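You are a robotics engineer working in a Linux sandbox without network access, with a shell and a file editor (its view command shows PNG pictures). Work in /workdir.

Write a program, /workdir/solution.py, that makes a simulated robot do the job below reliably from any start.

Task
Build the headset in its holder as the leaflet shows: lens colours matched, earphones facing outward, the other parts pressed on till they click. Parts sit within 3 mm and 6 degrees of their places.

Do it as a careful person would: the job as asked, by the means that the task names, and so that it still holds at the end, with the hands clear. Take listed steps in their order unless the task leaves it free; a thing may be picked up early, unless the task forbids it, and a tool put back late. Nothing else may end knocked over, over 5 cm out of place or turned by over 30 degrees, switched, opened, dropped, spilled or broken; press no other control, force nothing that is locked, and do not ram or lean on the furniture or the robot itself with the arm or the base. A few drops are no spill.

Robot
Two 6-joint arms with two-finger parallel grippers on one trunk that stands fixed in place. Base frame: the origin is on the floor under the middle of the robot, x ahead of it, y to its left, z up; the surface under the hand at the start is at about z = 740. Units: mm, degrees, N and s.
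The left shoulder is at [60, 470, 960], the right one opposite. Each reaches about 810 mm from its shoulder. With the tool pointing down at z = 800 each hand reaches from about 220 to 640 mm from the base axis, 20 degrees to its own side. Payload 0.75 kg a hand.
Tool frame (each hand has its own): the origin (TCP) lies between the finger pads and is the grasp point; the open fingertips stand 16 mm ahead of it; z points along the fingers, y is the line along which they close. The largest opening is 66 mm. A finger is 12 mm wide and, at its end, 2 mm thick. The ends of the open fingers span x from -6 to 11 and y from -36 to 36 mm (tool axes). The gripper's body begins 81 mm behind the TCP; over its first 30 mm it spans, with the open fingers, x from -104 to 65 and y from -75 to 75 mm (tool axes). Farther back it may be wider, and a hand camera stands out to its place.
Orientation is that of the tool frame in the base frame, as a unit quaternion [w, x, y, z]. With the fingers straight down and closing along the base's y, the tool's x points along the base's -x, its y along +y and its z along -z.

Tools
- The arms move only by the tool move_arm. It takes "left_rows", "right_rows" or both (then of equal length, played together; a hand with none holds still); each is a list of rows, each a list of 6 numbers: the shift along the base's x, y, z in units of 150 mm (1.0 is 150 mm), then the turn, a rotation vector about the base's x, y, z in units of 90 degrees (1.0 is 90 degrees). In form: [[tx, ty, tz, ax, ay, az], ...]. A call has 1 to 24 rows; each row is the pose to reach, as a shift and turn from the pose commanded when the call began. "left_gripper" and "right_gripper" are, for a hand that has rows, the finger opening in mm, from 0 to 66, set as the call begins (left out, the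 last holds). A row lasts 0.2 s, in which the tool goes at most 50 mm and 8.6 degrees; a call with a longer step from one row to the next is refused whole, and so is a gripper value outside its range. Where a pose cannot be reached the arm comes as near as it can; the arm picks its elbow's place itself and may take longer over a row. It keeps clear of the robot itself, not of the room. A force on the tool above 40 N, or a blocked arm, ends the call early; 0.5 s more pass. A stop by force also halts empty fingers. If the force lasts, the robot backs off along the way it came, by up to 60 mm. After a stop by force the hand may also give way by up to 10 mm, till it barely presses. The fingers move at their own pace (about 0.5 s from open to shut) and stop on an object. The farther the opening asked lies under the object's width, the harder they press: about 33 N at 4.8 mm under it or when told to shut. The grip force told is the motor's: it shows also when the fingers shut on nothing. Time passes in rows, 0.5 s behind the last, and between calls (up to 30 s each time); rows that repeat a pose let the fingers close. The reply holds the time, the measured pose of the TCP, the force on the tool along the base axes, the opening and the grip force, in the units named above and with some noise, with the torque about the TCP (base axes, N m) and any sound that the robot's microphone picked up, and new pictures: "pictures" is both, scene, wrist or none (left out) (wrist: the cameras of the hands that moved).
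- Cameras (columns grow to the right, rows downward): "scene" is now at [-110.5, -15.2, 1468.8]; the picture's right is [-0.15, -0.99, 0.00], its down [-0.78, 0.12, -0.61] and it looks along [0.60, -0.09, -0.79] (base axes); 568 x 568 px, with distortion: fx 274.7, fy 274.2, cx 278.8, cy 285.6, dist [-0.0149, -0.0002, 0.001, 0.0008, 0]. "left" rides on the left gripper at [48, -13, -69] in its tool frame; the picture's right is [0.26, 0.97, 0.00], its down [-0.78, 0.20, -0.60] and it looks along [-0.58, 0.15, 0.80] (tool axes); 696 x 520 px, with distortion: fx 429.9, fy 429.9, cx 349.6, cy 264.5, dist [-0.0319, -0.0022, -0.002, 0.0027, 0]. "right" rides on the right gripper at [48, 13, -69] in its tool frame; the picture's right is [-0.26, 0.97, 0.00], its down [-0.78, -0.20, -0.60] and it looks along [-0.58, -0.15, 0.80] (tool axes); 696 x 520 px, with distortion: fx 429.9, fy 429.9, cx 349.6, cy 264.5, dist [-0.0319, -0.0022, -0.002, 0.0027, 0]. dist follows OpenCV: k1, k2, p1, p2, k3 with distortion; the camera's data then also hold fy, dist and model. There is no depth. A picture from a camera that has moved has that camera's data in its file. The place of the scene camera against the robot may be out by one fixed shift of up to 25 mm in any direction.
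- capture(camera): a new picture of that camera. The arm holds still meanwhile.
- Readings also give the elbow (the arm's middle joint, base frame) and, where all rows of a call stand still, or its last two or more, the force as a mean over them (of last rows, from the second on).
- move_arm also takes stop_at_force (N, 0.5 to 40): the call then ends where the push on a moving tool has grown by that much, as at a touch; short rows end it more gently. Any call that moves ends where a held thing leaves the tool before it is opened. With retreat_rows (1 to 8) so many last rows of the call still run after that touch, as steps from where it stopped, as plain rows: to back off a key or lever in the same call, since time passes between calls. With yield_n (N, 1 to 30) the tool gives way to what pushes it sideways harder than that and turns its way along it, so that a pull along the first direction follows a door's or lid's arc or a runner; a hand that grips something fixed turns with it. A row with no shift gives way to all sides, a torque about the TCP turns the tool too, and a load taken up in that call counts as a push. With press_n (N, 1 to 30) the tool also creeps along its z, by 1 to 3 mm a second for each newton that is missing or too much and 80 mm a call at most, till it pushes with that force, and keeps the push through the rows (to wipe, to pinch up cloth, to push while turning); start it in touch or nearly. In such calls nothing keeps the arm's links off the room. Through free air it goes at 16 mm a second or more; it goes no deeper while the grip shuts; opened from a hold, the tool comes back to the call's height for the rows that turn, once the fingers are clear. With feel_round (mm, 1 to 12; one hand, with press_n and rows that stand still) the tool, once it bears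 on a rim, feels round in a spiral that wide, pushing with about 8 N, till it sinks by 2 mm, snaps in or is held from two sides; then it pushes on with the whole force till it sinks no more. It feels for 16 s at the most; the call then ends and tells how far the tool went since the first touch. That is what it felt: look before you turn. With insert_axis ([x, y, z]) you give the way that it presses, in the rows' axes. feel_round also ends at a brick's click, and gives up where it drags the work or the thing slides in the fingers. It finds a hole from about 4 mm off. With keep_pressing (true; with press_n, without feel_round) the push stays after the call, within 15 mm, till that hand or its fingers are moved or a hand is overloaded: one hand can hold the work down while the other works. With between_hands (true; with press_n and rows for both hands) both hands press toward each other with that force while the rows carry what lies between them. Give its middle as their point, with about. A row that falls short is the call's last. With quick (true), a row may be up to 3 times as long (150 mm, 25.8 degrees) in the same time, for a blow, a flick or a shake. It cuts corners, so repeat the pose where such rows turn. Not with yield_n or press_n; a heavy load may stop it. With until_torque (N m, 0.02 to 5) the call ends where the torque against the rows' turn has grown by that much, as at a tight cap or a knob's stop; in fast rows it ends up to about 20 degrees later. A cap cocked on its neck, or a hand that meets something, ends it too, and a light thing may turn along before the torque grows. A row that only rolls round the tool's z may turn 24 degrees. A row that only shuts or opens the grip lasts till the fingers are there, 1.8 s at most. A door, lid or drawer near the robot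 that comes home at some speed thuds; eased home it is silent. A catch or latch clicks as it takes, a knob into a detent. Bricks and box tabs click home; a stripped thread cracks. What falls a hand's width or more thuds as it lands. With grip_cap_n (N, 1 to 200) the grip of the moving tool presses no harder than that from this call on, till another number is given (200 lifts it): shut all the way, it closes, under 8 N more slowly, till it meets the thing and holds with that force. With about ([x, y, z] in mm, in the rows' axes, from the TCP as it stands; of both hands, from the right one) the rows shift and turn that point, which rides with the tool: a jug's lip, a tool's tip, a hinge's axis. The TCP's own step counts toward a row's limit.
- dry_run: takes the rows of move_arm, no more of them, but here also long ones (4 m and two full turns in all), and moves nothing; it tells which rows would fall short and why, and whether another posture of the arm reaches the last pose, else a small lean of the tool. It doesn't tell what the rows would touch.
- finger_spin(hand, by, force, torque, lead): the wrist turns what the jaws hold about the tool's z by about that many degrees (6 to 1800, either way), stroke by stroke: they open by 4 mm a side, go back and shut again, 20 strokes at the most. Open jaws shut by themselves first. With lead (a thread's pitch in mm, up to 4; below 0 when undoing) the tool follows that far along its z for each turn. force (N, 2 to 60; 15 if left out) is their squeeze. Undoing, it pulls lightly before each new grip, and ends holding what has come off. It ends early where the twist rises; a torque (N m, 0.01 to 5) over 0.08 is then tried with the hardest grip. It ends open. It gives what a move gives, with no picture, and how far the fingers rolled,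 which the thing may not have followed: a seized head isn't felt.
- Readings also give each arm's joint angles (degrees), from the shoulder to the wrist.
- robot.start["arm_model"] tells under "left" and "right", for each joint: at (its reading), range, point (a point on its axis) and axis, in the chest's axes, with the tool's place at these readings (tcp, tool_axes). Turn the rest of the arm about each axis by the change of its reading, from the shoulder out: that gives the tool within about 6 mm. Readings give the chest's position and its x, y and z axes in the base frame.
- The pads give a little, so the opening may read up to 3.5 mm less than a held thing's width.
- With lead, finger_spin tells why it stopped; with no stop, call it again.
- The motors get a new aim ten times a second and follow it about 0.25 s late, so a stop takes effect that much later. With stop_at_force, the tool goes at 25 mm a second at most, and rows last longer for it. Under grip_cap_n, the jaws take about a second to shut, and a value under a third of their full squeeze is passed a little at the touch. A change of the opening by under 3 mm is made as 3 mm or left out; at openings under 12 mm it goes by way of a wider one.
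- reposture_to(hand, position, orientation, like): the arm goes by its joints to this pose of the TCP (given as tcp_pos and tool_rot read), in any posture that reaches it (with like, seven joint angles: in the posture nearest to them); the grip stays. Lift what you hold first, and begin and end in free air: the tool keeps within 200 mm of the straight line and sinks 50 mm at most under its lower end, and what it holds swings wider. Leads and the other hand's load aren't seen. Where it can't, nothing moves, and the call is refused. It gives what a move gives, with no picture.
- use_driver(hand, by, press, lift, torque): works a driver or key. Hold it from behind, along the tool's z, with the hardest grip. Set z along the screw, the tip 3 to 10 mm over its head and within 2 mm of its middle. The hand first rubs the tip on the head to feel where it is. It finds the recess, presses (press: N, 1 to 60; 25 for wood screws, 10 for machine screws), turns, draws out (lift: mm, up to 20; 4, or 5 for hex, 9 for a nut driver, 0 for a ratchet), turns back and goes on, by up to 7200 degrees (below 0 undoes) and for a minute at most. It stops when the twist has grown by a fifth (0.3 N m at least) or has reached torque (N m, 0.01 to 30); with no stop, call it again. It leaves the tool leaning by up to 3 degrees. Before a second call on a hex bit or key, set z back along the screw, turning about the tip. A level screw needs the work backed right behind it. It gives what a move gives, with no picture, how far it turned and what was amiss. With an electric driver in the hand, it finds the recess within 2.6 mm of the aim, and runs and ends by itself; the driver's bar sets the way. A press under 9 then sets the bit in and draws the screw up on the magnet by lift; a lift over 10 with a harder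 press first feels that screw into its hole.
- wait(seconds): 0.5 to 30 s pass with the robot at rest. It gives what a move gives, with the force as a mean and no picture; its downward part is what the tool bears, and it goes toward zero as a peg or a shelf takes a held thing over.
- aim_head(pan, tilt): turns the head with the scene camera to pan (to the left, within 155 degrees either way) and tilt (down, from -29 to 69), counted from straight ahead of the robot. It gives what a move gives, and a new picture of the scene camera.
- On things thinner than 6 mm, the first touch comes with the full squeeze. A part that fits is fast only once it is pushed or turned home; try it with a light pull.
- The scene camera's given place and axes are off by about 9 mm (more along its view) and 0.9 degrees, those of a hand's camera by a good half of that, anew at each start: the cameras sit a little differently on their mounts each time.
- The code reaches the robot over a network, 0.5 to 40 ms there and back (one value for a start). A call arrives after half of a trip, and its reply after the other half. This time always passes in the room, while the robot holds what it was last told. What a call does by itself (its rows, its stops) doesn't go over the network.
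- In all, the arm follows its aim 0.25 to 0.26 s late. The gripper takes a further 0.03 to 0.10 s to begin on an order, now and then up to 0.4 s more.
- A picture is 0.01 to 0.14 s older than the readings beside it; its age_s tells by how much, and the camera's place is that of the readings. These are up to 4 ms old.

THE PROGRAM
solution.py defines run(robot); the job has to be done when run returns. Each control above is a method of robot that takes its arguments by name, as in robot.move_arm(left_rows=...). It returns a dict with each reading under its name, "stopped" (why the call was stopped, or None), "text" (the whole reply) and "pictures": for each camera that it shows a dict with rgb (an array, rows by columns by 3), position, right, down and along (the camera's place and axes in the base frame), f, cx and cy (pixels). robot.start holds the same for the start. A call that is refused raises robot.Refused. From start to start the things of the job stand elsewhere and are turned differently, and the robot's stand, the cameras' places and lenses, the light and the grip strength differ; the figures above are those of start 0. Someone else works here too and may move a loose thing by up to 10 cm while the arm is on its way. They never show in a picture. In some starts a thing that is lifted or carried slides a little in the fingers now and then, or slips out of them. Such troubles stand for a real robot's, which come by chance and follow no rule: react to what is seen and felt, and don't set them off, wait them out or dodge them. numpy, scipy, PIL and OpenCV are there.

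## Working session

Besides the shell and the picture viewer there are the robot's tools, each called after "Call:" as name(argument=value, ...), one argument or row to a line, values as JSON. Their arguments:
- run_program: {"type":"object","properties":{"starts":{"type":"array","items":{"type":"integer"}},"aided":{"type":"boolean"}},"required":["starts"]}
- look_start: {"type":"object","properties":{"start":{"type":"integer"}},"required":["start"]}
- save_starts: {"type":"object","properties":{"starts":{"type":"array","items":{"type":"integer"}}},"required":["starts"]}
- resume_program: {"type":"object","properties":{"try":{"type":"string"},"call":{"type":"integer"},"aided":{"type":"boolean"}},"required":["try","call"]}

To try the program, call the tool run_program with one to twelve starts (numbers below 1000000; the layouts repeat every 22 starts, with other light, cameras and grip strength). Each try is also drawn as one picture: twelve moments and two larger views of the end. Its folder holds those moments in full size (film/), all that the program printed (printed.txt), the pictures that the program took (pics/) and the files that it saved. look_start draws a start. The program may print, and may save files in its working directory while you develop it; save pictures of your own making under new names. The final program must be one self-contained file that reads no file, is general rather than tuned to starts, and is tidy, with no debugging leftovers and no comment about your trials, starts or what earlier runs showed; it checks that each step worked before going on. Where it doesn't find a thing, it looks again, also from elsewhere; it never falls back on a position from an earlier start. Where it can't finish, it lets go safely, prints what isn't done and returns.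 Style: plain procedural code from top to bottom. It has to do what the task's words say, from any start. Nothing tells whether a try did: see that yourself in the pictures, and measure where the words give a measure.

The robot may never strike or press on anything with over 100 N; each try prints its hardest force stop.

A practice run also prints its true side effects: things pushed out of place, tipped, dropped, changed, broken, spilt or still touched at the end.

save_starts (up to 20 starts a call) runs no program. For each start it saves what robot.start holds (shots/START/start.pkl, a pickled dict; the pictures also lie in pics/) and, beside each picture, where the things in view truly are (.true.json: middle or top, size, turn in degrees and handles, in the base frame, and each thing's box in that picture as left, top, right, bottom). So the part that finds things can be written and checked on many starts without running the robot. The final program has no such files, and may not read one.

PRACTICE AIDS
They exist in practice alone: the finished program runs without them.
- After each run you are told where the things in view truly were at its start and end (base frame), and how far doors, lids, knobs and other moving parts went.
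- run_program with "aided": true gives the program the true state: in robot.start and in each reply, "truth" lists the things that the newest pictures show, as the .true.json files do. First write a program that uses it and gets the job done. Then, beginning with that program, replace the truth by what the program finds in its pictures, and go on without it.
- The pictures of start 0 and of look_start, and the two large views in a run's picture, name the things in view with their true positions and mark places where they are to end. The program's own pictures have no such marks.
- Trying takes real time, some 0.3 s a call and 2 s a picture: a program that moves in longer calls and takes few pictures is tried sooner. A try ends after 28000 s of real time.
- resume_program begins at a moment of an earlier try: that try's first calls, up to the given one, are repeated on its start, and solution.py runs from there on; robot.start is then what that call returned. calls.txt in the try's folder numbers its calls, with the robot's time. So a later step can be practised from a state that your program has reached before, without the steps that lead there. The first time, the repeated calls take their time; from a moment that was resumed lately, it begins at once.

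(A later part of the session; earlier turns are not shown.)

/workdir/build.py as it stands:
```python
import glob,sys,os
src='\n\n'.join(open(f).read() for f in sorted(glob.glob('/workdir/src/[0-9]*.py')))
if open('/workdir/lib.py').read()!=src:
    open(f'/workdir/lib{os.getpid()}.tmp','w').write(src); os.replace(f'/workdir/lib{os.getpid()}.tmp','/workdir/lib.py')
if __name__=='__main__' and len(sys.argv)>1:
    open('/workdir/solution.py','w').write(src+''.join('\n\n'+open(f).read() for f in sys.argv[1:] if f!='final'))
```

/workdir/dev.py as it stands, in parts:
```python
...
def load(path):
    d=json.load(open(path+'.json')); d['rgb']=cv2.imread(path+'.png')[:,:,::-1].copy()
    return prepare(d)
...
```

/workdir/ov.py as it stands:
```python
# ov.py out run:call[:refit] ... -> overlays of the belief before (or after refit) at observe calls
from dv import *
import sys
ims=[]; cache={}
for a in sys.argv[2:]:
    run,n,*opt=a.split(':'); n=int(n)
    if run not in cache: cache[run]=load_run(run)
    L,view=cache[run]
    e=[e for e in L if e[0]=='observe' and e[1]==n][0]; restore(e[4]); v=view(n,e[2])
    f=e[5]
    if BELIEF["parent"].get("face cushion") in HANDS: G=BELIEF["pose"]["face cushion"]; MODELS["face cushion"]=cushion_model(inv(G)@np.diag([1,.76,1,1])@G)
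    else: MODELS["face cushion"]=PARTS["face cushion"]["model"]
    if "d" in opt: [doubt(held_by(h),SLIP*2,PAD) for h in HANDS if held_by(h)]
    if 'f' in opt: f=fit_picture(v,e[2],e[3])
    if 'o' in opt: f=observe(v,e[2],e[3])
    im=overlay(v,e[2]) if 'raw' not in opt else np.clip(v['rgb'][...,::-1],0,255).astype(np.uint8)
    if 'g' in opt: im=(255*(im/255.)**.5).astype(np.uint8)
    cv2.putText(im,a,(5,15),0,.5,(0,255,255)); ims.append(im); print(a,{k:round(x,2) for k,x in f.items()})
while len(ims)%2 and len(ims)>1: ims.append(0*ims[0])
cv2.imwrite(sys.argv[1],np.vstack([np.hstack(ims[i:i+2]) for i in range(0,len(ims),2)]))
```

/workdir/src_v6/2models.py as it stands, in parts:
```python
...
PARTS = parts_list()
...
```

```bash
cd /workdir && OMP_NUM_THREADS=1 python3 ov.py v/a.png 025_start140:229:o:g 025_start140:231:o:g 025_start140:242:o:g 025_start140:245:o:g 025_start140:249:o:g 025_start140:284:o:g | cut -c1-200
```

```text
025_start140:229:o:g {'face cushion': 0.69}
025_start140:231:o:g {'body': 0.81, 'blue lens ring': 0.8, 'blue lens barrel': 0.52, 'nose guard': 0.48, 'holder': 0.84, 'face cushion': 0.21}
025_start140:242:o:g {'body': 0.7, 'blue lens barrel': 0.61, 'blue lens ring': 0.77, 'holder': 0.81, 'face cushion': 0.33, 'nose guard': 0.41}
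025_start140:245:o:g {'body': 0.75, 'blue lens ring': 0.75, 'blue lens barrel': 0.58, 'face cushion': 0.38, 'holder': 0.35}
025_start140:249:o:g {'body': 0.62, 'holder': 0.81, 'orange lens ring': 0.81, 'blue lens ring': 0.86, 'orange lens barrel': 0.48, 'blue lens barrel': 0.81, 'nose guard': 0.5, 'face cushion': 0.42}
025_start140:284:o:g {'face cushion': 0.6, 'body': 0.67, 'holder': 0.63, 'orange lens ring': 0.83, 'orange lens barrel': 0.49, 'blue lens barrel': 0.76, 'blue lens ring': 0.87}
```

View /workdir/v/a.png

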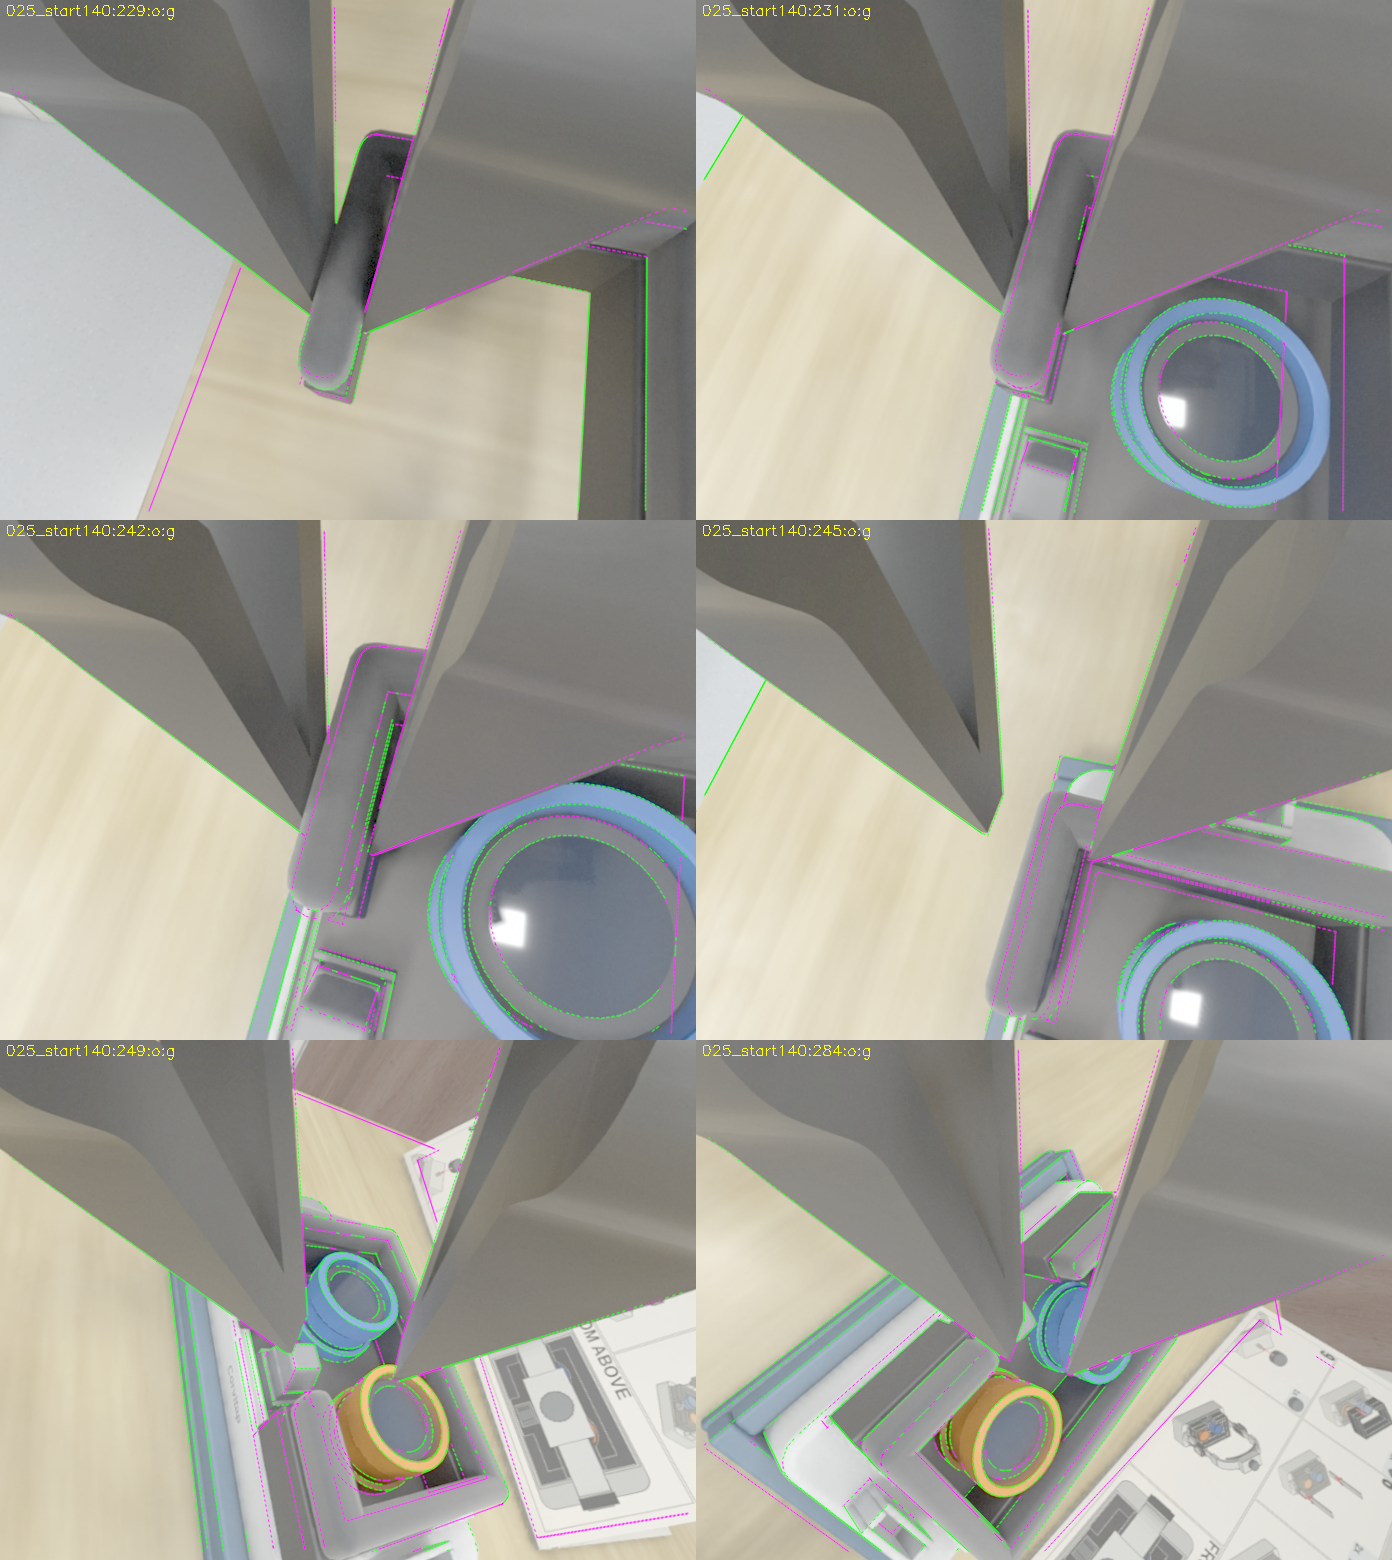

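```bash
cd /workdir && for r in "025_start129 196 212" "023_start105 86 103"; do set -- $r; awk -F'[][ ]' -v a=$2 -v b=$3 '($2>=a && $2<=b)' runs/$1/notes.txt | sed 's/the force on the tool passed its limit//; s/(the readings.*//' | grep -v TROUBLE | cut -c1-190; python3 - $1 $3 <<'E'
import pickle,sys,numpy as np
L=pickle.load(open(f'runs/{sys.argv[1]}/log.pkl','rb')); n=int(sys.argv[2])
for e in L:
    if e[0]=='call' and n-5<=e[1]<n and 'left_tcp_pos' in e[4]: print(e[1],e[4]['clock'],e[4]['left_tcp_pos'],e[4]['left_ft_force'],e[4]['left_ft_torque'],e[4]['left_joint angles'],e[4]['left_gripper_width'],(np.array(e[3]['left_rows'])[-1]*[150,150,150,90,90,90]).round(1),len(e[3]['left_rows']))
E
done
```

```text
[196 377] obs left camera {'blue lens barr': 0.76, 'face cushion': 0.74}
[198 379] obs left camera {'blue lens barr': 0.76, 'face cushion': 0.82}
[204 384] obs left camera {'blue lens barr': 0.76, 'face cushion': 0.84}
[204 384]  grip 0.76 40.5 [451. 303. 790.]  
[204 384] INSERT blue lens barrel left lean 21 [  49.   50.   61.   -9.   46. -155.]
[207 393] obs left camera {'body': 0.77, 'blue lens barr': 0.7, 'orange lens ri': 0.8, 'holder': 0.78}
[207 393]  grip 0.7 40.5 [-0.7 -0.4 35.5 -0.3 -0.6 -0.1]  
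[207 393]  catch [-0.7  0.7]
[209 395] obs left camera {'body': 0.77, 'blue lens barr': 0.66, 'holder': 0.83}
[211 398]   ! move_arm  stopped in row 10 (left hand):  at 40 N 
208 394.6 [489.2, 19.6, 821.0] [7.1, -9.3, -2.6] [0.08, 0.01, 0.06] [48.5, 46.5, 0.0, 68.4, -10.8, 38.2, -152.7] 40.5 [ 3.4  1.4 -8.  -4.7 -4.2  0.4] 3
210 395.7 [488.2, 15.7, 823.1] [-3.1, 4.7, -1.0] [0.01, 0.03, 0.03] [48.9, 46.4, 0.0, 68.2, -11.2, 37.9, -151.9] 40.5 [-2.3 -7.  -3.8 -0.4 -0.3 -0.6] 2
211 398.1 [488.8, 17.9, 817.6] [0.0, 0.2, 1.3] [0.2, -0.01, -0.01] [48.7, 46.8, 0.0, 68.6, -11.0, 37.4, -152.6] 40.5 [ -3.    8.8 -23.2   1.8   1.8   0.2] 10
[88 169] obs left camera {'orange lens ba': 0.65, 'blue lens barr': 0.72, 'strap dial': 0.8, 'orange lens ri': 0.82}
[90 171] obs left camera {'blue lens barr': 0.66, 'orange lens ba': 0.57, 'strap dial': 0.78}
[95 175] obs left camera {'blue lens barr': 0.64, 'orange lens ba': 0.62, 'left earphone': 0.84}
[95 175]  grip 0.64 40.3 [343. 197. 791.] <347,199,790 y7 t1 f777> <497,-66,777 y-89 t0 f748>
[95 175] INSERT blue lens barrel left lean 29 [51. 56. 52. -6. 41.  7.]
[98 182] obs left camera {'body': 0.74, 'blue lens barr': 0.5, 'nose guard': 0.61, 'head band': 0.63, 'holder': 0.61, 'face cushion': 0.07}
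[98 182] obs left camera {'body': 0.73, 'blue lens barr': 0.53, 'nose guard': 0.61, 'head band': 0.62, 'holder': 0.61, 'face cushion': 0.07}
[98 182]  grip 0.5 40.3 [ 0.1  3.2 35.9  0.2  0.4  0.1] <500,-30,837 y112 t0 f823> <497,-66,777 y-89 t0 f748>
[98 182]  catch [-0.7  0.8]
[100 187] obs left camera {'body': 0.62, 'blue lens barr': 0.45, 'nose guard': 0.5, 'head band': 0.55, 'face cushion': 0.08}
[102 191]   ! move_arm  stopped in row 10 (left hand):  at 40 N 
99 186.8 [494.1, -36.3, 827.8] [8.5, -9.1, -3.1] [0.11, 0.08, -0.01] [50.5, 51.3, 0.0, 60.7, -6.7, 32.1, 8.5] 40.3 [-3.  -3.5 -6.1 -5.3 -4.3 -0.5] 3
101 188.6 [492.9, -40.1, 829.3] [0.4, 0.1, 0.0] [0.11, 0.07, 0.01] [50.8, 51.2, 0.0, 60.9, -7.3, 31.1, 9.2] 40.3 [-1.2 -1.  -9.9  0.3  0.2 -0.1] 2
102 190.9 [493.4, -38.6, 823.6] [1.9, -2.0, -0.1] [0.06, 0.24, -0.05] [50.7, 51.7, 0.0, 60.9, -7.6, 31.0, 9.3] 40.6 [ -0.9   6.2 -20.    1.6   1.3   0.2] 10
```

```bash
cd /workdir && grep -h -B3 "isn't where" runs/025_start125/notes.txt runs/025_start128/notes.txt | cut -c1-180; grep -h STROKE runs/025_start128/notes.txt | cut -c1-200; cat > t_conf.py <<'E'
from dv import *
tot=[]
for run in sorted(glob.glob('runs/02[45]*')):
    L=pickle.load(open(f'{run}/log.pkl','rb')); ok=set()
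    for e in L:
        if e[0]=='mark': break
        if e[0]=='observe': ok|={n for n,f in e[5].items() if f>.5}
    tot.append([n[:12] for n in PARTS if n not in ok and 'arm' not in n])
print([len(t) for t in tot]); from collections import Counter; print(Counter(sum(tot,[])))
E
OMP_NUM_THREADS=1 python3 t_conf.py; OMP_NUM_THREADS=1 python3 ov.py v/a.png 025_start125:255:o 025_start128:82:o
```

```text
[251 431] PLAN face cushion 5.71 left 110 None [380.  60. 740.] 
[251 431] TAKE face cushion left 110 lean 14
[255 443] obs left camera {'holder': 0.69, 'face cushion': 0.34}
[255 443] TROUBLE the face cushion isn't where it was
--
[281 476] PLAN face cushion 3.26 right 848 body [ 0.  0. 48.] 
[281 476] TAKE face cushion right 848 lean 29
[284 485] obs right camera {'left earphone': 0.71, 'holder': 0.68, 'face cushion': 0.08}
[284 485] TROUBLE the face cushion isn't where it was
--
[80 166] STROKE nose guard (np.float64(7.261613967687939), 'left strap arm', 'left', np.int64(89)) (array([19.5 , 53.56,  0.  ]),)
[80 166] TAKE left strap arm left 89 lean 37
[82 199] obs left camera {'right strap ar': 0.81, 'orange lens ri': 0.81, 'holder': 0.83, 'left strap arm': 0.13}
[82 199] TROUBLE the left strap arm isn't where it was
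[41 73] STROKE nose guard (np.float64(7.737403311626267), 'left strap arm', 'left', np.int64(90)) (array([15.39, 42.29,  0.  ]),)
[80 166] STROKE nose guard (np.float64(7.261613967687939), 'left strap arm', 'left', np.int64(89)) (array([19.5 , 53.56,  0.  ]),)
[90 208] STROKE nose guard (np.float64(7.295319645866757), 'left strap arm', 'left', np.int64(89)) (array([19.5 , 53.56,  0.  ]),)
[129 300] STROKE nose guard (np.float64(6.343553765198041), 'left strap arm', 'left', np.int64(89)) (array([ 5.73, 32.5 ,  0.  ]),)
[2, 2, 2, 1, 3, 0, 0, 3, 2, 2, 1, 2, 2, 0, 2, 1, 2, 4, 2, 0, 0, 2, 1, 1]
Counter({'head band': 10, 'blue lens ba': 6, 'nose guard': 4, 'strap dial': 4, 'left earphon': 4, 'orange lens ': 4, 'right earpho': 3, 'blue lens ri': 2})
025_start125:255:o {'holder': 0.69, 'face cushion': 0.34}
025_start128:82:o {'right strap arm': 0.81, 'orange lens ring': 0.81, 'holder': 0.83, 'left strap arm': 0.13}
```

View /workdir/v/a.png

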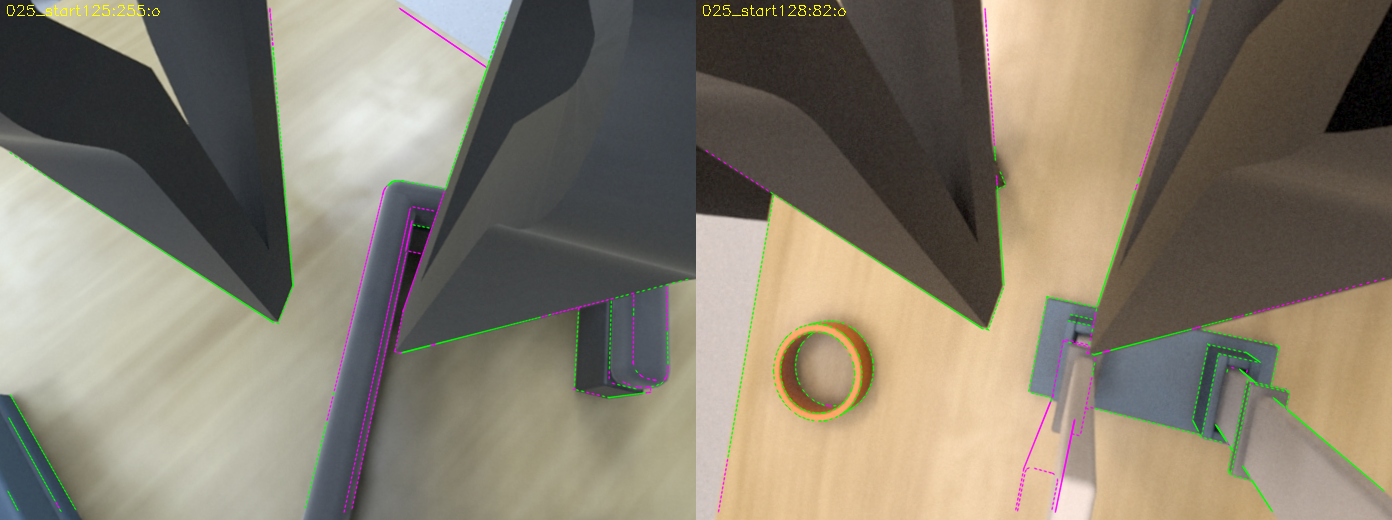

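```bash
cd /workdir; ls; wc -l src/*.py; cat src/5find.py
```

```text
RUNS
an1.py
an10.py
an2.py
an3.py
an4.py
an5.py
an6.py
an7.py
an8.py
an9.py
arm1.pkl
arm_data.py
arm_fit.py
arm_fit2.py
ba.py
body.pkl
build.py
clicks.py
core.py
crop.py
dbg.py
dbg2.py
dev.py
dv.py
e1.py
e2.py
e3.py
e4.py
e5.py
e6.py
e7.py
ed.py
finger.pkl
fit_body.py
fit_finger.py
fit_parts.py
hyst.py
lay.py
lib.py
lib0.py
mont.py
odd.py
ov.py
p1.py
p2.py
p3.py
parts.pkl
pics
plot.py
pm.py
refit.py
rf_c2.py
rf_cushion.py
runs
shots
solution.py
src
src_v1
src_v2
src_v3
src_v4
src_v5
src_v6
start0
stiff.py
summ.py
t_aim.py
t_cal.py
t_cal2.py
t_catch.py
t_col.py
t_conf.py
t_d2.py
t_det.py
t_dial.py
t_drift.py
t_dry.py
t_edge.py
t_f2.py
t_f3.py
t_fb.py
t_feat.py
t_find.py
t_hand.py
t_hard.py
t_hard2.py
t_keep.py
t_leaf.py
t_miss.py
t_miss2.py
t_n8.py
t_n9.py
t_nb.py
t_nb2.py
t_nb3.py
t_nb4.py
t_nose.py
t_obs.py
t_plan.py
t_poke.py
t_pol.py
t_press.py
t_rake.py
t_rake2.py
t_reg.py
t_risk.py
t_spot.py
t_spot2.py
t_strap.py
t_sum.py
t_surv.py
t_susp.py
t_twin.py
t_yaw.py
v
  273 src/1core.py
  150 src/2models.py
   68 src/3arm.py
  240 src/4belief.py
  182 src/5find.py
  236 src/6plan.py
  169 src/7move.py
  122 src/80survey.py
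   96 src/81take.py
  197 src/90fit.py
   67 src/91rake.py
  109 src/92run.py
 1909 total
# ---------------------------------------------------------------- finding things on the table

REGION = (200.0, 860.0, -620.0, 520.0)
MISTAKEN = {name: [] for name in PARTS}


def colour_features(rgb):
    """How dark, light, blue and orange some colours are; all four are zero for the wood of the table."""
    total = rgb.sum(-1) + 20
    warm, red = (rgb[..., 0] - rgb[..., 2]) / total, (rgb[..., 0] - rgb[..., 1]) / total
    blue, orange = np.clip((-warm - 0.05) / 0.1, 0, 1), np.clip((red - 0.14) / 0.08, 0, 1)
    plain = np.clip(np.maximum((0.12 - warm) / 0.06, (200 - total) / 60), 0, 1) * (1 - blue) * (1 - orange)
    shade = np.pi / 2 * np.clip(np.log(total / 130) / np.log(480 / 130), 0, 1)
    return np.stack([plain * np.cos(shade), plain * np.sin(shade), blue, orange], -1).astype(np.float32)


def survey_picture(view, camera):
    """Adds to a view its colour features, with the light taken out by the table's colour, and what is already explained."""
    rgb = cv2.GaussianBlur(view["rgb"], (0, 0), 0.6)
    total = rgb.sum(-1) + 20
    wood = rgb[((rgb[..., 0] - rgb[..., 2]) / total > 0.07) & ((rgb[..., 0] - rgb[..., 1]) / total < 0.11) & (total > 170)]
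    view["features"] = colour_features(rgb * WOOD / (np.median(wood, axis=0) if len(wood) > 2000 else WOOD))
    _, scene, up = scene_of(camera)
    grid = np.stack(np.meshgrid(*(np.arange(0, n, 4.0) for n in view["size"])), -1)
    taken = (cast(view, scene[1:], up, grid.reshape(-1, 2))[1] >= 0).reshape(grid.shape[:2]).astype(np.uint8)
    view["free"] = 1.0 - cv2.dilate(cv2.resize(taken, tuple(view["size"]), interpolation=cv2.INTER_NEAREST), np.ones((7, 7))).astype(np.float32)
    view["features"] *= view["free"][..., None]
    view["small"] = {}


def from_above(view, C, image, height, cell):
    """An image laid out on a level plane over the region of the work, and the places of its cells."""
    x, y = np.meshgrid(np.arange(*REGION[:2], cell), np.arange(*REGION[2:], cell), indexing="ij")
    places = np.stack([x, y, np.full(x.shape, height)], -1)
    pixels = project(view, apply(inv(C), places)).astype(np.float32)
    return cv2.remap(image, np.clip(pixels, -9, 9999), None, cv2.INTER_LINEAR), places


def likely_places(view, C, model, height):
    """The few places where the picture shows a patch of about the model's size and colour."""
    radius = np.sort(np.ptp(model["points"], axis=0))[1:].mean() / 2
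    look = sum(colour_features(0.85 * s["colour"]) * np.sort(np.ptp(s["points"], axis=0))[1:].prod() for s in model["solids"])
    image, places = from_above(view, C, view["features"] @ (look / norm(look)).astype(np.float32), height, max(2.0, radius / 10))
    sigma = 0.7 * min(radius / 2, 10)
    patch = cv2.GaussianBlur(image, (0, 0), sigma) - 0.8 * cv2.GaussianBlur(image, (0, 0), 2 * sigma)
    peaks = (patch == cv2.dilate(patch, np.ones((9, 9)))) & (patch > 0.06)
    if "body" in known():
        corners = TABLE_TOP["points"] + where("body")[:3, 3]
        peaks &= ((places > corners.min(0) - 4) & (places < corners.max(0) + 4))[..., :2].all(-1)
    return places[peaks][np.argsort(-patch[peaks])[:8]]


def overlap(view, C, model, T, reach):
    """Slides a model's silhouette about in the picture; gives its best likeness (0 to 1) and its pose there."""
    in_camera = inv(C) @ T
    corners = project(view, apply(in_camera, model["points"]))
    stride = max(1, int(np.ptp(corners, axis=0).max() / 30))
    low, high = (corners.min(0) / stride).astype(int) - 4, (corners.max(0) / stride).astype(int) + 5
    if (high < 0).any() or (low * stride > view["size"]).any() or stride > 30:
        return 0.0, T
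    grid = (np.stack(np.meshgrid(np.arange(low[0], high[0]), np.arange(low[1], high[1])), -1) + 0.5) * stride - 0.5
    _, owner, colour = cast(view, [(model, in_camera)], C[2, :3], grid.reshape(-1, 2))
    drawn = cv2.GaussianBlur(colour_features(colour).reshape(*grid.shape[:2], 4), (0, 0), 0.6)
    window = cv2.dilate((owner >= 0).reshape(grid.shape[:2]).astype(np.float32), np.ones((7, 7)))
    if stride not in view["small"]:
        small = cv2.blur(view["features"], (stride, stride))[stride // 2::stride, stride // 2::stride]
        view["small"][stride] = np.pad(small, ((80, 80), (80, 80), (0, 0)))
    n = int(np.clip(reach * view["f"][0] / in_camera[2, 3] / stride, 2, 30))
    field = view["small"][stride][low[1] - n + 80:high[1] + n + 80, low[0] - n + 80:high[0] + n + 80]
    score = 2 * cv2.matchTemplate(field, drawn, cv2.TM_CCORR) / (cv2.matchTemplate((field ** 2).sum(2), window, cv2.TM_CCORR) + (drawn ** 2).sum() + 1)
    y, x = np.unravel_index(score.argmax(), score.shape)
    centre = apply(T, model["points"]).mean(0)
    ray = C[:3, :3] @ rays(view, project(view, apply(inv(C), centre)) + np.array([x - n, y - n]) * stride)
    return float(score[y, x]), pose(C[:3, 3] + ray * (centre[2] - C[2, 3]) / ray[2] - centre) @ T


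def guesses(view, C, name, ways_up, place):
    """The few likeliest poses of a thing that lies on the table about some place, each with its likeness to the picture."""
    model, found = MODELS[name], []
    for rest in ways_up:
        centre, size = middle(name, rest), np.ptp(apply(rest, model["points"]), axis=0).max()
        tried = [overlap(view, C, model, pose([*place[:2], TABLE]) @ turn("z", yaw) @ pose(-centre * [1, 1, 0]) @ rest, 0.45 * size)
                 for yaw in ([0] if alike_all_round(name, rest) else range(0, 360, 15))]
        for k, (score, T) in enumerate(tried):
            if score > 0.3 and score >= max(tried[k - 1][0], tried[(k + 1) % len(tried)][0]):
                found.append(max((overlap(view, C, model, nudged(T, np.r_[0, 0, 0, 0, 0, yaw]), 0.15 * size)
                                  for yaw in ([0] if alike_all_round(name, rest) else (-5, 0, 5))), key=first))
    return sorted(found, key=first, reverse=True)[:3 + len(ways_up)]


def alike_all_round(name, T):
    return name in PARTS and PARTS[name]["round"] and abs(T[2, 2]) > 0.95


def rests(name):
    return [rest for rest, _ in PARTS[name]["rests"]]


def middle(name, T):
    points = MODELS[name]["points"]
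    return apply(T, (points.min(0) + points.max(0)) / 2)


def lay(name, camera, T):
    """Believes that a thing lies on the table, about where a camera shows it; close by another thing, it may lean on that."""
    leaning = name in SMALL and clearance(placed(T, MODELS[name]["points"] @ np.eye(3, 4)), obstacles(name), 0) < 3
    believe(name, camera, inv(where(camera)) @ T, [0] * 6)
    attach(name, None, [4, 4, 0, 0, 0, 0 if alike_all_round(name, T) else 5])
    doubt(name, [0, 0, 4, 9, 9, 0])
    constrain(name, None, T, [1e3, 1e3, 1.5, 9, 9, 1e3] if leaning else [1e3, 1e3, 0.2, 0.3, 0.3, 1e3])


def colour_shows(view, camera, name):
    """Whether the picture has blue or orange where a lens part should have it."""
    T = relative(name, camera)[0]
    corners = project(view, apply(T, MODELS[name]["points"]))
    pixels = np.stack(np.meshgrid(*np.linspace(corners.min(0), corners.max(0), 50).T), -1).reshape(-1, 2)
    colour = cast(view, [(MODELS[name], T)], where(camera)[2, :3], pixels)[2]
    drawn = colour_features(colour)[:, 2:] * (colour.max(1, keepdims=True) > 60)
    return (drawn * sample(view["features"], pixels[None])[0, :, 2:]).sum() > 0.25 * drawn.sum() + 15


def identify(view, camera, name, ways_up):
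    """Tries guesses at a thing's pose against the picture's edges; gives the best score and pose for each likely place."""
    C, before, found = where(camera), copy.deepcopy(BELIEF), []
    places = likely_places(view, C, MODELS[name], TABLE + middle(name, ways_up[0])[2])
    by_place = sorted(filter(None, (guesses(view, C, name, ways_up, place) for place in places)), key=lambda some: -some[0][0])
    for some in by_place[:4]:
        best = (0.0, some[0][1])
        for T in (T for score, T in some if score > max(0.4, some[0][0] - 0.1, by_place[0][0][0] - 0.25)):
            lay(name, camera, T)
            fit = fit_picture(view, camera, [name]).get(name, 0.0)
            if fit > FITS and ("lens" not in name or colour_shows(view, camera, name)):
                best = max(best, (overlap(view, where(camera), MODELS[name], where(name), 0)[0] * np.sqrt(fit), where(name)), key=first)
            BELIEF.update(copy.deepcopy(before))
        found.append(best)
    return found


def spot_parts(view, camera, names, any_way_up=False):
    """Adds to the belief those of the named parts that a picture shows clearly enough.
    Small ones have to show more clearly, and so has any part at a place where it was wrongly seen before."""
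    survey_picture(view, camera)
    found = [(score, T, name) for name in names if name not in known()
             for score, T in identify(view, camera, name, rests(name)[:None if any_way_up else 1])]
    taken = []
    for score, T, name in sorted(found, key=first, reverse=True):
        enough = (0.68 - 0.08 * any_way_up if name in SMALL else 0.42) + 0.05 * sum(norm(middle(name, T) - place) < 20 for place in MISTAKEN[name])
        if score > enough and name not in known() and all(norm(middle(name, T) - place) > 25 for place in taken):
            lay(name, camera, T)
            fit_picture(view, camera, [name])
            taken.append(middle(name, T))


def lies_turned_round(view, camera, name):
    """Whether a loose part fits a picture better when turned round; if so, that is believed from now on."""
    before, T, tried = copy.deepcopy(BELIEF), where(name), []
    centre = pose(middle(name, T))
    for yaw in (0, 180):
        lay(name, camera, centre @ turn("z", yaw) @ inv(centre) @ T)
        tried.append((fit_picture(view, camera, [name]).get(name, 0), copy.deepcopy(BELIEF)))
        BELIEF.update(copy.deepcopy(before))
    if tried[1][0] > 1.07 * tried[0][0]:
        BELIEF.update(tried[1][1])
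    return tried[1][0] > 1.07 * tried[0][0]


def find_leaflet(view, camera):
    """The leaflet leans somewhere behind the body: a light sheet with bare table before and beside its foot."""
    along, up = np.linspace(-200, 200, 15), np.array([8, 25, 45, 70])
    inside = [(0, y, 8) for y in along] + [(0, y, z) for y in (-203, 203) for z in up]
    outside = [(0, y, -10) for y in along] + [(0, y, z) for y in (-220, 220) for z in up]
    marks = apply(LEAFLET_LEAN, inside + outside)
    light = np.where(view["free"] > 0, view["features"][..., 1], 0.5).astype(np.float32)
    feet = np.stack(np.meshgrid(np.arange(70, 380, 5), np.arange(-260, 260, 8), [0]), -1).reshape(-1, 1, 3)
    best = (0.0, None)
    for yaw in range(-30, 31, 2):
        seen = sample(light, project(view, apply(relative("body", camera)[0], feet + apply(turn("z", yaw), marks))))
        score = seen[:, :len(inside)].mean(1) - seen[:, len(inside):].mean(1)
        best = max(best, (score.max(), pose(feet[score.argmax(), 0]) @ turn("z", yaw)), key=first)
    if best[0] > 0.25:
        believe("leaflet", "body", best[1], [0] * 6)
```

```bash
cd /workdir; cat src/80survey.py src/92run.py src/7move.py
```

```text
# ---------------------------------------------------------------- getting to know the place


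def find_body(robot):
    """Finds the body, its holder, the strap arms in their stand and the leaflet in a picture from the head."""
    camera = "scene camera"
    for pan, tilt in ((0, 45), (-15, 38), (15, 52)):
        view = prepare(take_in(robot.aim_head(pan=pan, tilt=tilt))["pictures"]["scene"])
        believe(camera, None, view["told"], [15, 15, 15, 1, 1, 1])
        survey_picture(view, camera)
        score, T = max(identify(view, camera, "body", [np.eye(4)]), key=first, default=(0, None))
        if score > 0.4:
            lay("body", camera, T)
            believe("holder", "body", np.eye(4), [0.7, 0.7, 0.3, 0.2, 0.2, 0.4])
            for name, x in SLOTS.items():
                believe(name, "holder", pose([x, -178, 4]), [0.3, 0.3, 0.2, 1, 1.5, 1.5])
            observe(view, camera, ["body", "holder"])
            find_leaflet(view, camera)
            return
    raise Trouble("the headset's body isn't to be seen")


def fingers_fit(robot, hand, enough):
    """Learns how a hand's camera sits from pictures of the fingers at three openings, if all of them fit well enough.
    One picture alone may fit a wrong pose, so each in turn is tried as the first."""
    views, tried = [], []
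    for width in (20, 44, 66):
        grip(robot, hand, width)
        views.append((ARM[hand]["width"], snap(robot, hand)))
    before = copy.deepcopy(BELIEF)
    for k in (1, 2, 0):
        fits = []
        for width, view in views[k:] + views[:k]:
            ARM[hand]["width"] = width
            fits.append(observe(view, hand + " camera", [hand]).get(hand, 0))
        tried.append((sum(fits), min(fits), copy.deepcopy(BELIEF)))
        BELIEF.update(copy.deepcopy(before))
    _, worst, belief = max(tried, key=first)
    if worst >= enough:
        BELIEF.update(belief)
    return worst >= enough


def calibrate(robot, hand):
    """Learns how a hand's camera sits from pictures of the fingers, and the arm's errors from pictures of the body."""
    side, used = 1 - 2 * HANDS.index(hand), []
    for x, y, enough in ((330, 150, 0.5), (380, 250, 0.5), (300, 60, 0)):
        if turn_to(robot, hand, [x, where("body")[1, 3] + side * y, TABLE], 330, 10) and fingers_fit(robot, hand, enough):
            break
    for distance, slant in ((330, 30), (230, 20), (230, 50)):
        if turn_to(robot, hand, where("body")[:3, 3] + 40 * Z, distance, slant, used):
            spot_parts(look(robot, hand)[0], hand + " camera", PARTS)
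            used.append(where(hand + " camera")[:3, 2])


def sweep(robot, hand, names, slant, any_way_up=False):
    """Looks over a hand's side of the table for the parts that are missing."""
    side = 1 - 2 * HANDS.index(hand)
    for x, y in ((340, 90), (340, 320), (600, 320), (620, 90)):
        if not set(names) <= set(known()) and turn_to(robot, hand, [x, where("body")[1, 3] - 60 + side * y, TABLE], 340, slant):
            spot_parts(look(robot, hand)[0], hand + " camera", names, any_way_up)


def survey(robot):
    for hand in HANDS:
        raised = ARM[hand]["q"] - [0, 12, 0, 0, 0, 0]
        play(robot, hand, steps_along(hand, [commanded(hand), raised, PARKED]))
    find_body(robot)
    for hand in HANDS:
        calibrate(robot, hand)
        sweep(robot, hand, PARTS, 25)
        park(robot, hand)
    for name in 2 * list(PARTS):
        with contextlib.suppress(Trouble):
            if name not in known() or MISSED[name] > 1:
                find_again(robot, name)
    BARE["planes"] = ConvexHull([where(name)[:2, 3] for name in known() if name != "leaflet"]).equations


def look_round(robot, name, place):
    """Looks at a place from several sides until a part has shown clearly from near by; tells whether it has."""
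    for hand in sorted(HANDS, key=lambda hand: norm(place - SHOULDER[hand])):
        used = []
        park(robot, other(hand))
        for count, slant in enumerate((15, 40, 25, 35, 15)):
            near = count > 0 and name in known()
            place = middle(name, where(name)) if name in known() else place
            if count > 2 and not near or not turn_to(robot, hand, place, 200 if near else 280, slant, used[-2:]):
                continue
            used.append(where(hand + " camera")[:3, 2])
            loose = name in loose_parts()
            if name in known():
                doubt(name, [3, 3, 0, 0, 0, 4 * (not alike_all_round(name, where(name)))] if loose else [1.5] * 3 + [2] * 3)
            view, fits = look(robot, hand)
            if near and fits.get(name, 0) > (0.5 if loose else FITS):
                return True
            if loose and fits.get(name, 1) < 0.5:
                forget(name)
            if name not in known():
                spot_parts(view, hand + " camera", [name], True)
    return False


def find_again(robot, name):
    """Looks for a part where it is believed to be, then round there, and then all over the table."""
    place = middle(name, where(name)) if name in known() else apply(where("body"), [120, 0, 10])
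    if BELIEF["parent"].get(name) in HANDS:
        place[2] = TABLE
        forget(name)
    if look_round(robot, name, place):
        return
    for slant, hand in itertools.product((15, 45, 30), HANDS):
        forget(name)
        park(robot, other(hand))
        sweep(robot, hand, [name], slant, True)
        if name in known():
            place = middle(name, where(name))
            if look_round(robot, name, place):
                return
            MISTAKEN[name].append(place)
    forget(name)
    raise Trouble(f"the {name} isn't to be seen")
# ---------------------------------------------------------------- the job


def free_hands(robot):
    """Brings both hands into free air with nothing in them."""
    for hand in HANDS:
        name = held_by(hand)
        grip(robot, hand, None)
        if name and ARM[hand]["width"] > 2 and seated(name, own_place(name)):
            leave_in_place(robot, name, hand)
        elif name and ARM[hand]["width"] > 2:
            glide(robot, hand, pose((PARTS[name]["depth"] + 15) * Z) @ where(hand), free=False)
            with contextlib.suppress(Trouble):
                if name in SLOTS:
                    put_back(robot, name, hand)
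            if held_by(hand):
                get_rid_of(robot, name, hand)
        elif norm(ARM[hand]["q"] - PARKED) > 5:
            grip(robot, hand, min(ARM[hand]["width"] + 12, 66))
            glide(robot, hand, backed_off(where(hand), 45), free=False)
            if name:
                MODELS[name] = PARTS[name]["model"]
                find_again(robot, name)


def keep_within_reach(robot, name):
    """Moves a part at the outset, if the growing headset would screen it or make it hard to get at when its turn comes."""
    now, later = (hardship(name, where(name), solids) for solids in (obstacles(name), obstacles_by_then(name)))
    screened = PARTS[name]["goal"][2, 3] > 90 and behind_body(middle(name, where(name)), 0)
    if (screened or later > now + 3) and set_aside(robot, name):
        return
    if not np.isfinite(later):
        make_room(robot, name)


def press_home(robot, name):
    """Presses a part that hasn't clicked yet and, if something has popped out, the parts before it too."""
    so_far = CLICKING[:CLICKING.index(name) + 1]
    for pressed in so_far[::-1] if HEARD["pops"] else [name]:
        if not clicked(name):
            press_with_fingertips(robot, pressed)
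    if not clicked(name):
        raise Trouble(f"the {name} doesn't click")
    HEARD["pops"] = 0


def build_in(robot, name):
    """Brings a part from wherever it lies to its place, and presses it home."""
    for moves in itertools.count():
        if seated(name, own_place(name)):
            break
        if moves == 6:
            raise Trouble(f"the {name} hasn't come to its place")
        cost, hand, index, parent, T = next_move(name)
        if not np.isfinite(cost):
            make_room(robot, name)
            continue
        take(robot, name, hand, index)
        if parent:
            insert(robot, name, hand, T)
            leave_in_place(robot, name, hand)
        else:
            set_down(robot, name, hand, T)
        TRIED.clear()
    if name in CLICKING:
        press_home(robot, name)


def persist(robot, step, name, tries):
    """Does a step with a part, once all parts that seem to have been moved are found again.
    After a trouble, finds the part anew and tries again; gives the last trouble if it fails."""
    trouble = None
    for _ in range(tries):
        try:
            if trouble:
                free_hands(robot)
            if name not in known() or trouble and not clicked(name):
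                find_again(robot, name)
            for stray in loose_parts():
                if MISSED[stray] > 1:
                    find_again(robot, stray)
            step(robot, name)
            return None
        except (Trouble, robot.Refused) as error:
            trouble = error
    return trouble


def run(robot):
    begin_belief(robot.start)
    left_to_do = list(PARTS)
    try:
        survey(robot)
        for name in loose_parts():
            persist(robot, keep_within_reach, name, 3)
        for name in PARTS:
            trouble = persist(robot, build_in, name, 6)
            if trouble:
                raise trouble
            left_to_do.remove(name)
    except (Trouble, robot.Refused) as trouble:
        print(f"Not done: {', '.join(left_to_do)} ({trouble}).")
    try:
        if left_to_do:
            free_hands(robot)
        for hand in HANDS:
            park(robot, hand)
    except (Trouble, robot.Refused) as trouble:
        print(f"The hands aren't clear: {trouble}.")
# ---------------------------------------------------------------- moving and looking

FRICTION = np.array([0.3, 0.6, 0.35, 0.2, 0.15, 0.4])
SOFTNESS = np.array([0.65, 0.2, 0.2, 1.3, 0.75, 1.3])
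LEARNING = np.array([0.4, 0.5, 0.4, 0.25, 0.25, 0.25])
PARKED = np.array([-5, -15, 100, 0, 90, 0.0])
HEARD = {"clicks": 0, "pops": 0}
MISSED = dict.fromkeys(MODELS, 0)


class Trouble(Exception):
    """A step went wrong, in a way after which another try makes sense."""


def listen(reply):
    """Counts the parts that have clicked home and not popped out again."""
    sounds = reply.get("heard") or ""
    HEARD["pops"] += sounds.count("pop")
    HEARD["clicks"] += sounds.count("snap") - sounds.count("pop")
    return reply


def clicked(name):
    return name in CLICKING[:max(HEARD["clicks"], 0)]


def take_in(reply):
    """Notes the readings of a reply."""
    listen(reply)
    for hand in HANDS:
        q = told_angles(reply, hand)
        travel = norm(between(read_pose(hand, q), read_pose(hand, ARM[hand]["q"])) * [1, 1, 1, 3, 3, 3])
        ARM[hand].update(q=q, width=reply[f"{hand}_gripper_width"], force=np.array(reply[f"{hand}_ft_force"]))
        if travel > 0.5:
            moved_by(hand, travel)
    return reply


def play(robot, hand, commands, width=None, **options):
    """Sends joint commands to an arm, one a row."""
    for sent in range(0, len(commands), 24):
        aims = [read_pose(hand, q) for q in commands[sent:sent + 24]]
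        rows = [(between(ARM[hand]["aim"], aim) / [150, 150, 150, 90, 90, 90]).tolist() for aim in aims]
        grip = {} if width is None else {f"{hand}_gripper": float(width)}
        reply = take_in(robot.move_arm(**{f"{hand}_rows": rows}, **grip, **options))
        ARM[hand].update(aim=aims[-1], push=0.0)
        if reply["stopped"] or "short by" in reply["text"]:
            ARM[hand]["aim"] = resting_aim(hand, ARM[hand]["q"])
            raise Trouble(f"the {hand} arm stopped: {reply['stopped'] or 'out of reach'}")
    return reply


def commanded(hand):
    return angles_for(hand, pose(-SHOULDER[hand]) @ ARM[hand]["aim"])


def command_for(hand, q, heading):
    """The joint command that makes an arm come to rest at some angles, when its joints get there in certain directions."""
    return q - sag(hand, q) + ARM[hand]["bias"] + FRICTION * np.clip(heading / 0.12, -1, 1)


def steps_along(hand, stations, shift=46.0, angle=8.0):
    """Joint angles on straight lines between some stations, close enough for one row each."""
    steps = []
    for a, b in zip(stations, stations[1:]):
        fine = [read_pose(hand, q) for q in np.linspace(a, b, 9)]
        longest = max(max(norm(d[:3]) / shift, norm(d[3:]) / angle) for d in map(between, fine, fine[1:]))
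        steps += list(np.linspace(a, b, 1 + int(np.ceil(8 * longest)))[1:])
    return steps


def detours(hand, q):
    """Stations by which an arm may leave some joint angles: none, with a raised shoulder, or with the tool lifted straight up."""
    raised = [[q - lift * np.eye(6)[1]] for lift in (10, 22, 40)]
    lifted = [nearest_reading(hand, pose(height * Z) @ tool_at(hand, q)) for height in (60, 130)]
    return [[], raised[0], raised[1], lifted[:1], raised[2], lifted]


def travel(robot, hand, goal, width=None):
    """Brings an arm to some joint angles, over the things that are in the way."""
    start, held = ARM[hand]["q"], held_by(hand)
    points = hand_points(round(max(ARM[hand]["width"], width or 0)))
    if held:
        points = np.vstack([points, placed(BELIEF["pose"][held], skin(PARTS[held]["model"], 3))])
    solids, ways = obstacles(held) + arm_solids(other(hand)), []
    leaving, arriving = detours(hand, start), detours(hand, goal)
    for i, k in sorted(itertools.product(range(len(leaving)), repeat=2), key=sum):
        stations = [start, *leaving[i], *arriving[k][::-1], goal]
        T = np.array([tool_at(hand, q) for q in [start] + steps_along(hand, stations, 14, 5)])
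        from_ends = np.minimum(norm(T[:, :3, 3] - T[0, :3, 3]), norm(T[:, :3, 3] - T[-1, :3, 3]))
        swept = arm_points(hand, T, points)
        swept[..., 3] += np.minimum(from_ends / 4, 20)[:, None]
        gaps = clearance(swept, solids)
        ways.append((gaps.min() - min(gaps[0], gaps[-1], 5), stations))
        if ways[-1][0] >= -0.5:
            break
    gap, stations = max(ways, key=first)
    if gap < -18:
        raise Trouble(f"the {hand} arm has no free way")
    ARM[hand]["bias"] *= np.exp(-norm(goal - start) / 60)
    commands = steps_along(hand, [commanded(hand)] + [command_for(hand, b, b - a) for a, b in zip(stations, stations[1:])])
    play(robot, hand, commands + commands[-1:] or [commanded(hand)], width)


def glide(robot, hand, T, pace=15.0, width=None, free=True):
    """Moves a hand in a straight line; in free air, learns from how far it ends off."""
    start = where(hand)
    way = between(start, T)
    count = 1 + int(max(norm(way[:3]) / pace, norm(way[3:]) / 6))
    path = [nearest_reading(hand, nudged(start, way * k / count)) for k in range(count + 1)]
    commands = [command_for(hand, b, (b - a) * count) for a, b in zip(path, path[1:])]
    reply = play(robot, hand, steps_along(hand, [commanded(hand)] + commands + commands[-1:]) + commands[-1:], width)
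    if free:
        ARM[hand]["bias"] += LEARNING * np.clip(path[-1] - ARM[hand]["q"], -1, 1)
    return reply


def bear(robot, hand, tools, forces, point):
    """Leads a hand through some poses, one a row, while a point that rides with it pushes with some forces."""
    path, commands = [nearest_reading(hand, tool) for tool in tools], []
    for before, q, force in zip([ARM[hand]["q"], *path], path, forces):
        slopes = joint_slopes(hand, q, apply(links(hand, q)[6], point))
        sinking = np.linalg.solve(slopes, np.r_[0, 0, -1, 0, 0, 0])
        commands.append(command_for(hand, q, 4 * (q - before) + sinking) + SOFTNESS * np.degrees(slopes[:3].T @ force) / 1000)
    play(robot, hand, steps_along(hand, [commanded(hand)] + commands) + commands[-1:])
    ARM[hand]["push"] = -forces[-1][2]


def settle(robot, hand, T, tolerance, tries=4):
    """Glides to a pose, and tries again until the fingertips are near enough."""
    for _ in range(tries):
        glide(robot, hand, T)
        if norm(apply(where(hand), PAD) - apply(T, PAD)) < tolerance:
            break


def park(robot, hand):
    if norm(ARM[hand]["q"] - PARKED) > 5:
        travel(robot, hand, PARKED)


def grip(robot, hand, width, **options):
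    return play(robot, hand, [commanded(hand)], width, **options)


def snap(robot, hand):
    return prepare(listen(robot.capture(camera=hand))["pictures"][hand])


def in_sight():
    return [name for name in known() if name != "leaflet"]


def look(robot, hand):
    """Takes a picture with a hand's camera and takes in what it shows; gives the view and how well each thing in it fits.
    Counts how often a thing hasn't shown where it should since it last did."""
    view = snap(robot, hand)
    fits = observe(view, hand + " camera", in_sight())
    for name, fit in fits.items():
        MISSED[name] = 0 if fit > 0.5 else MISSED[name] + (fit < 0.2)
    return view, fits


def turn_to(robot, hand, point, distance, slant, unlike=()):
    """Moves a hand so that its camera sees a point; tells whether it could."""
    T = viewpoint(hand, np.array(point, float), distance, slant, unlike)
    if T is not None:
        travel(robot, hand, nearest_reading(hand, T))
    return T is not None
```

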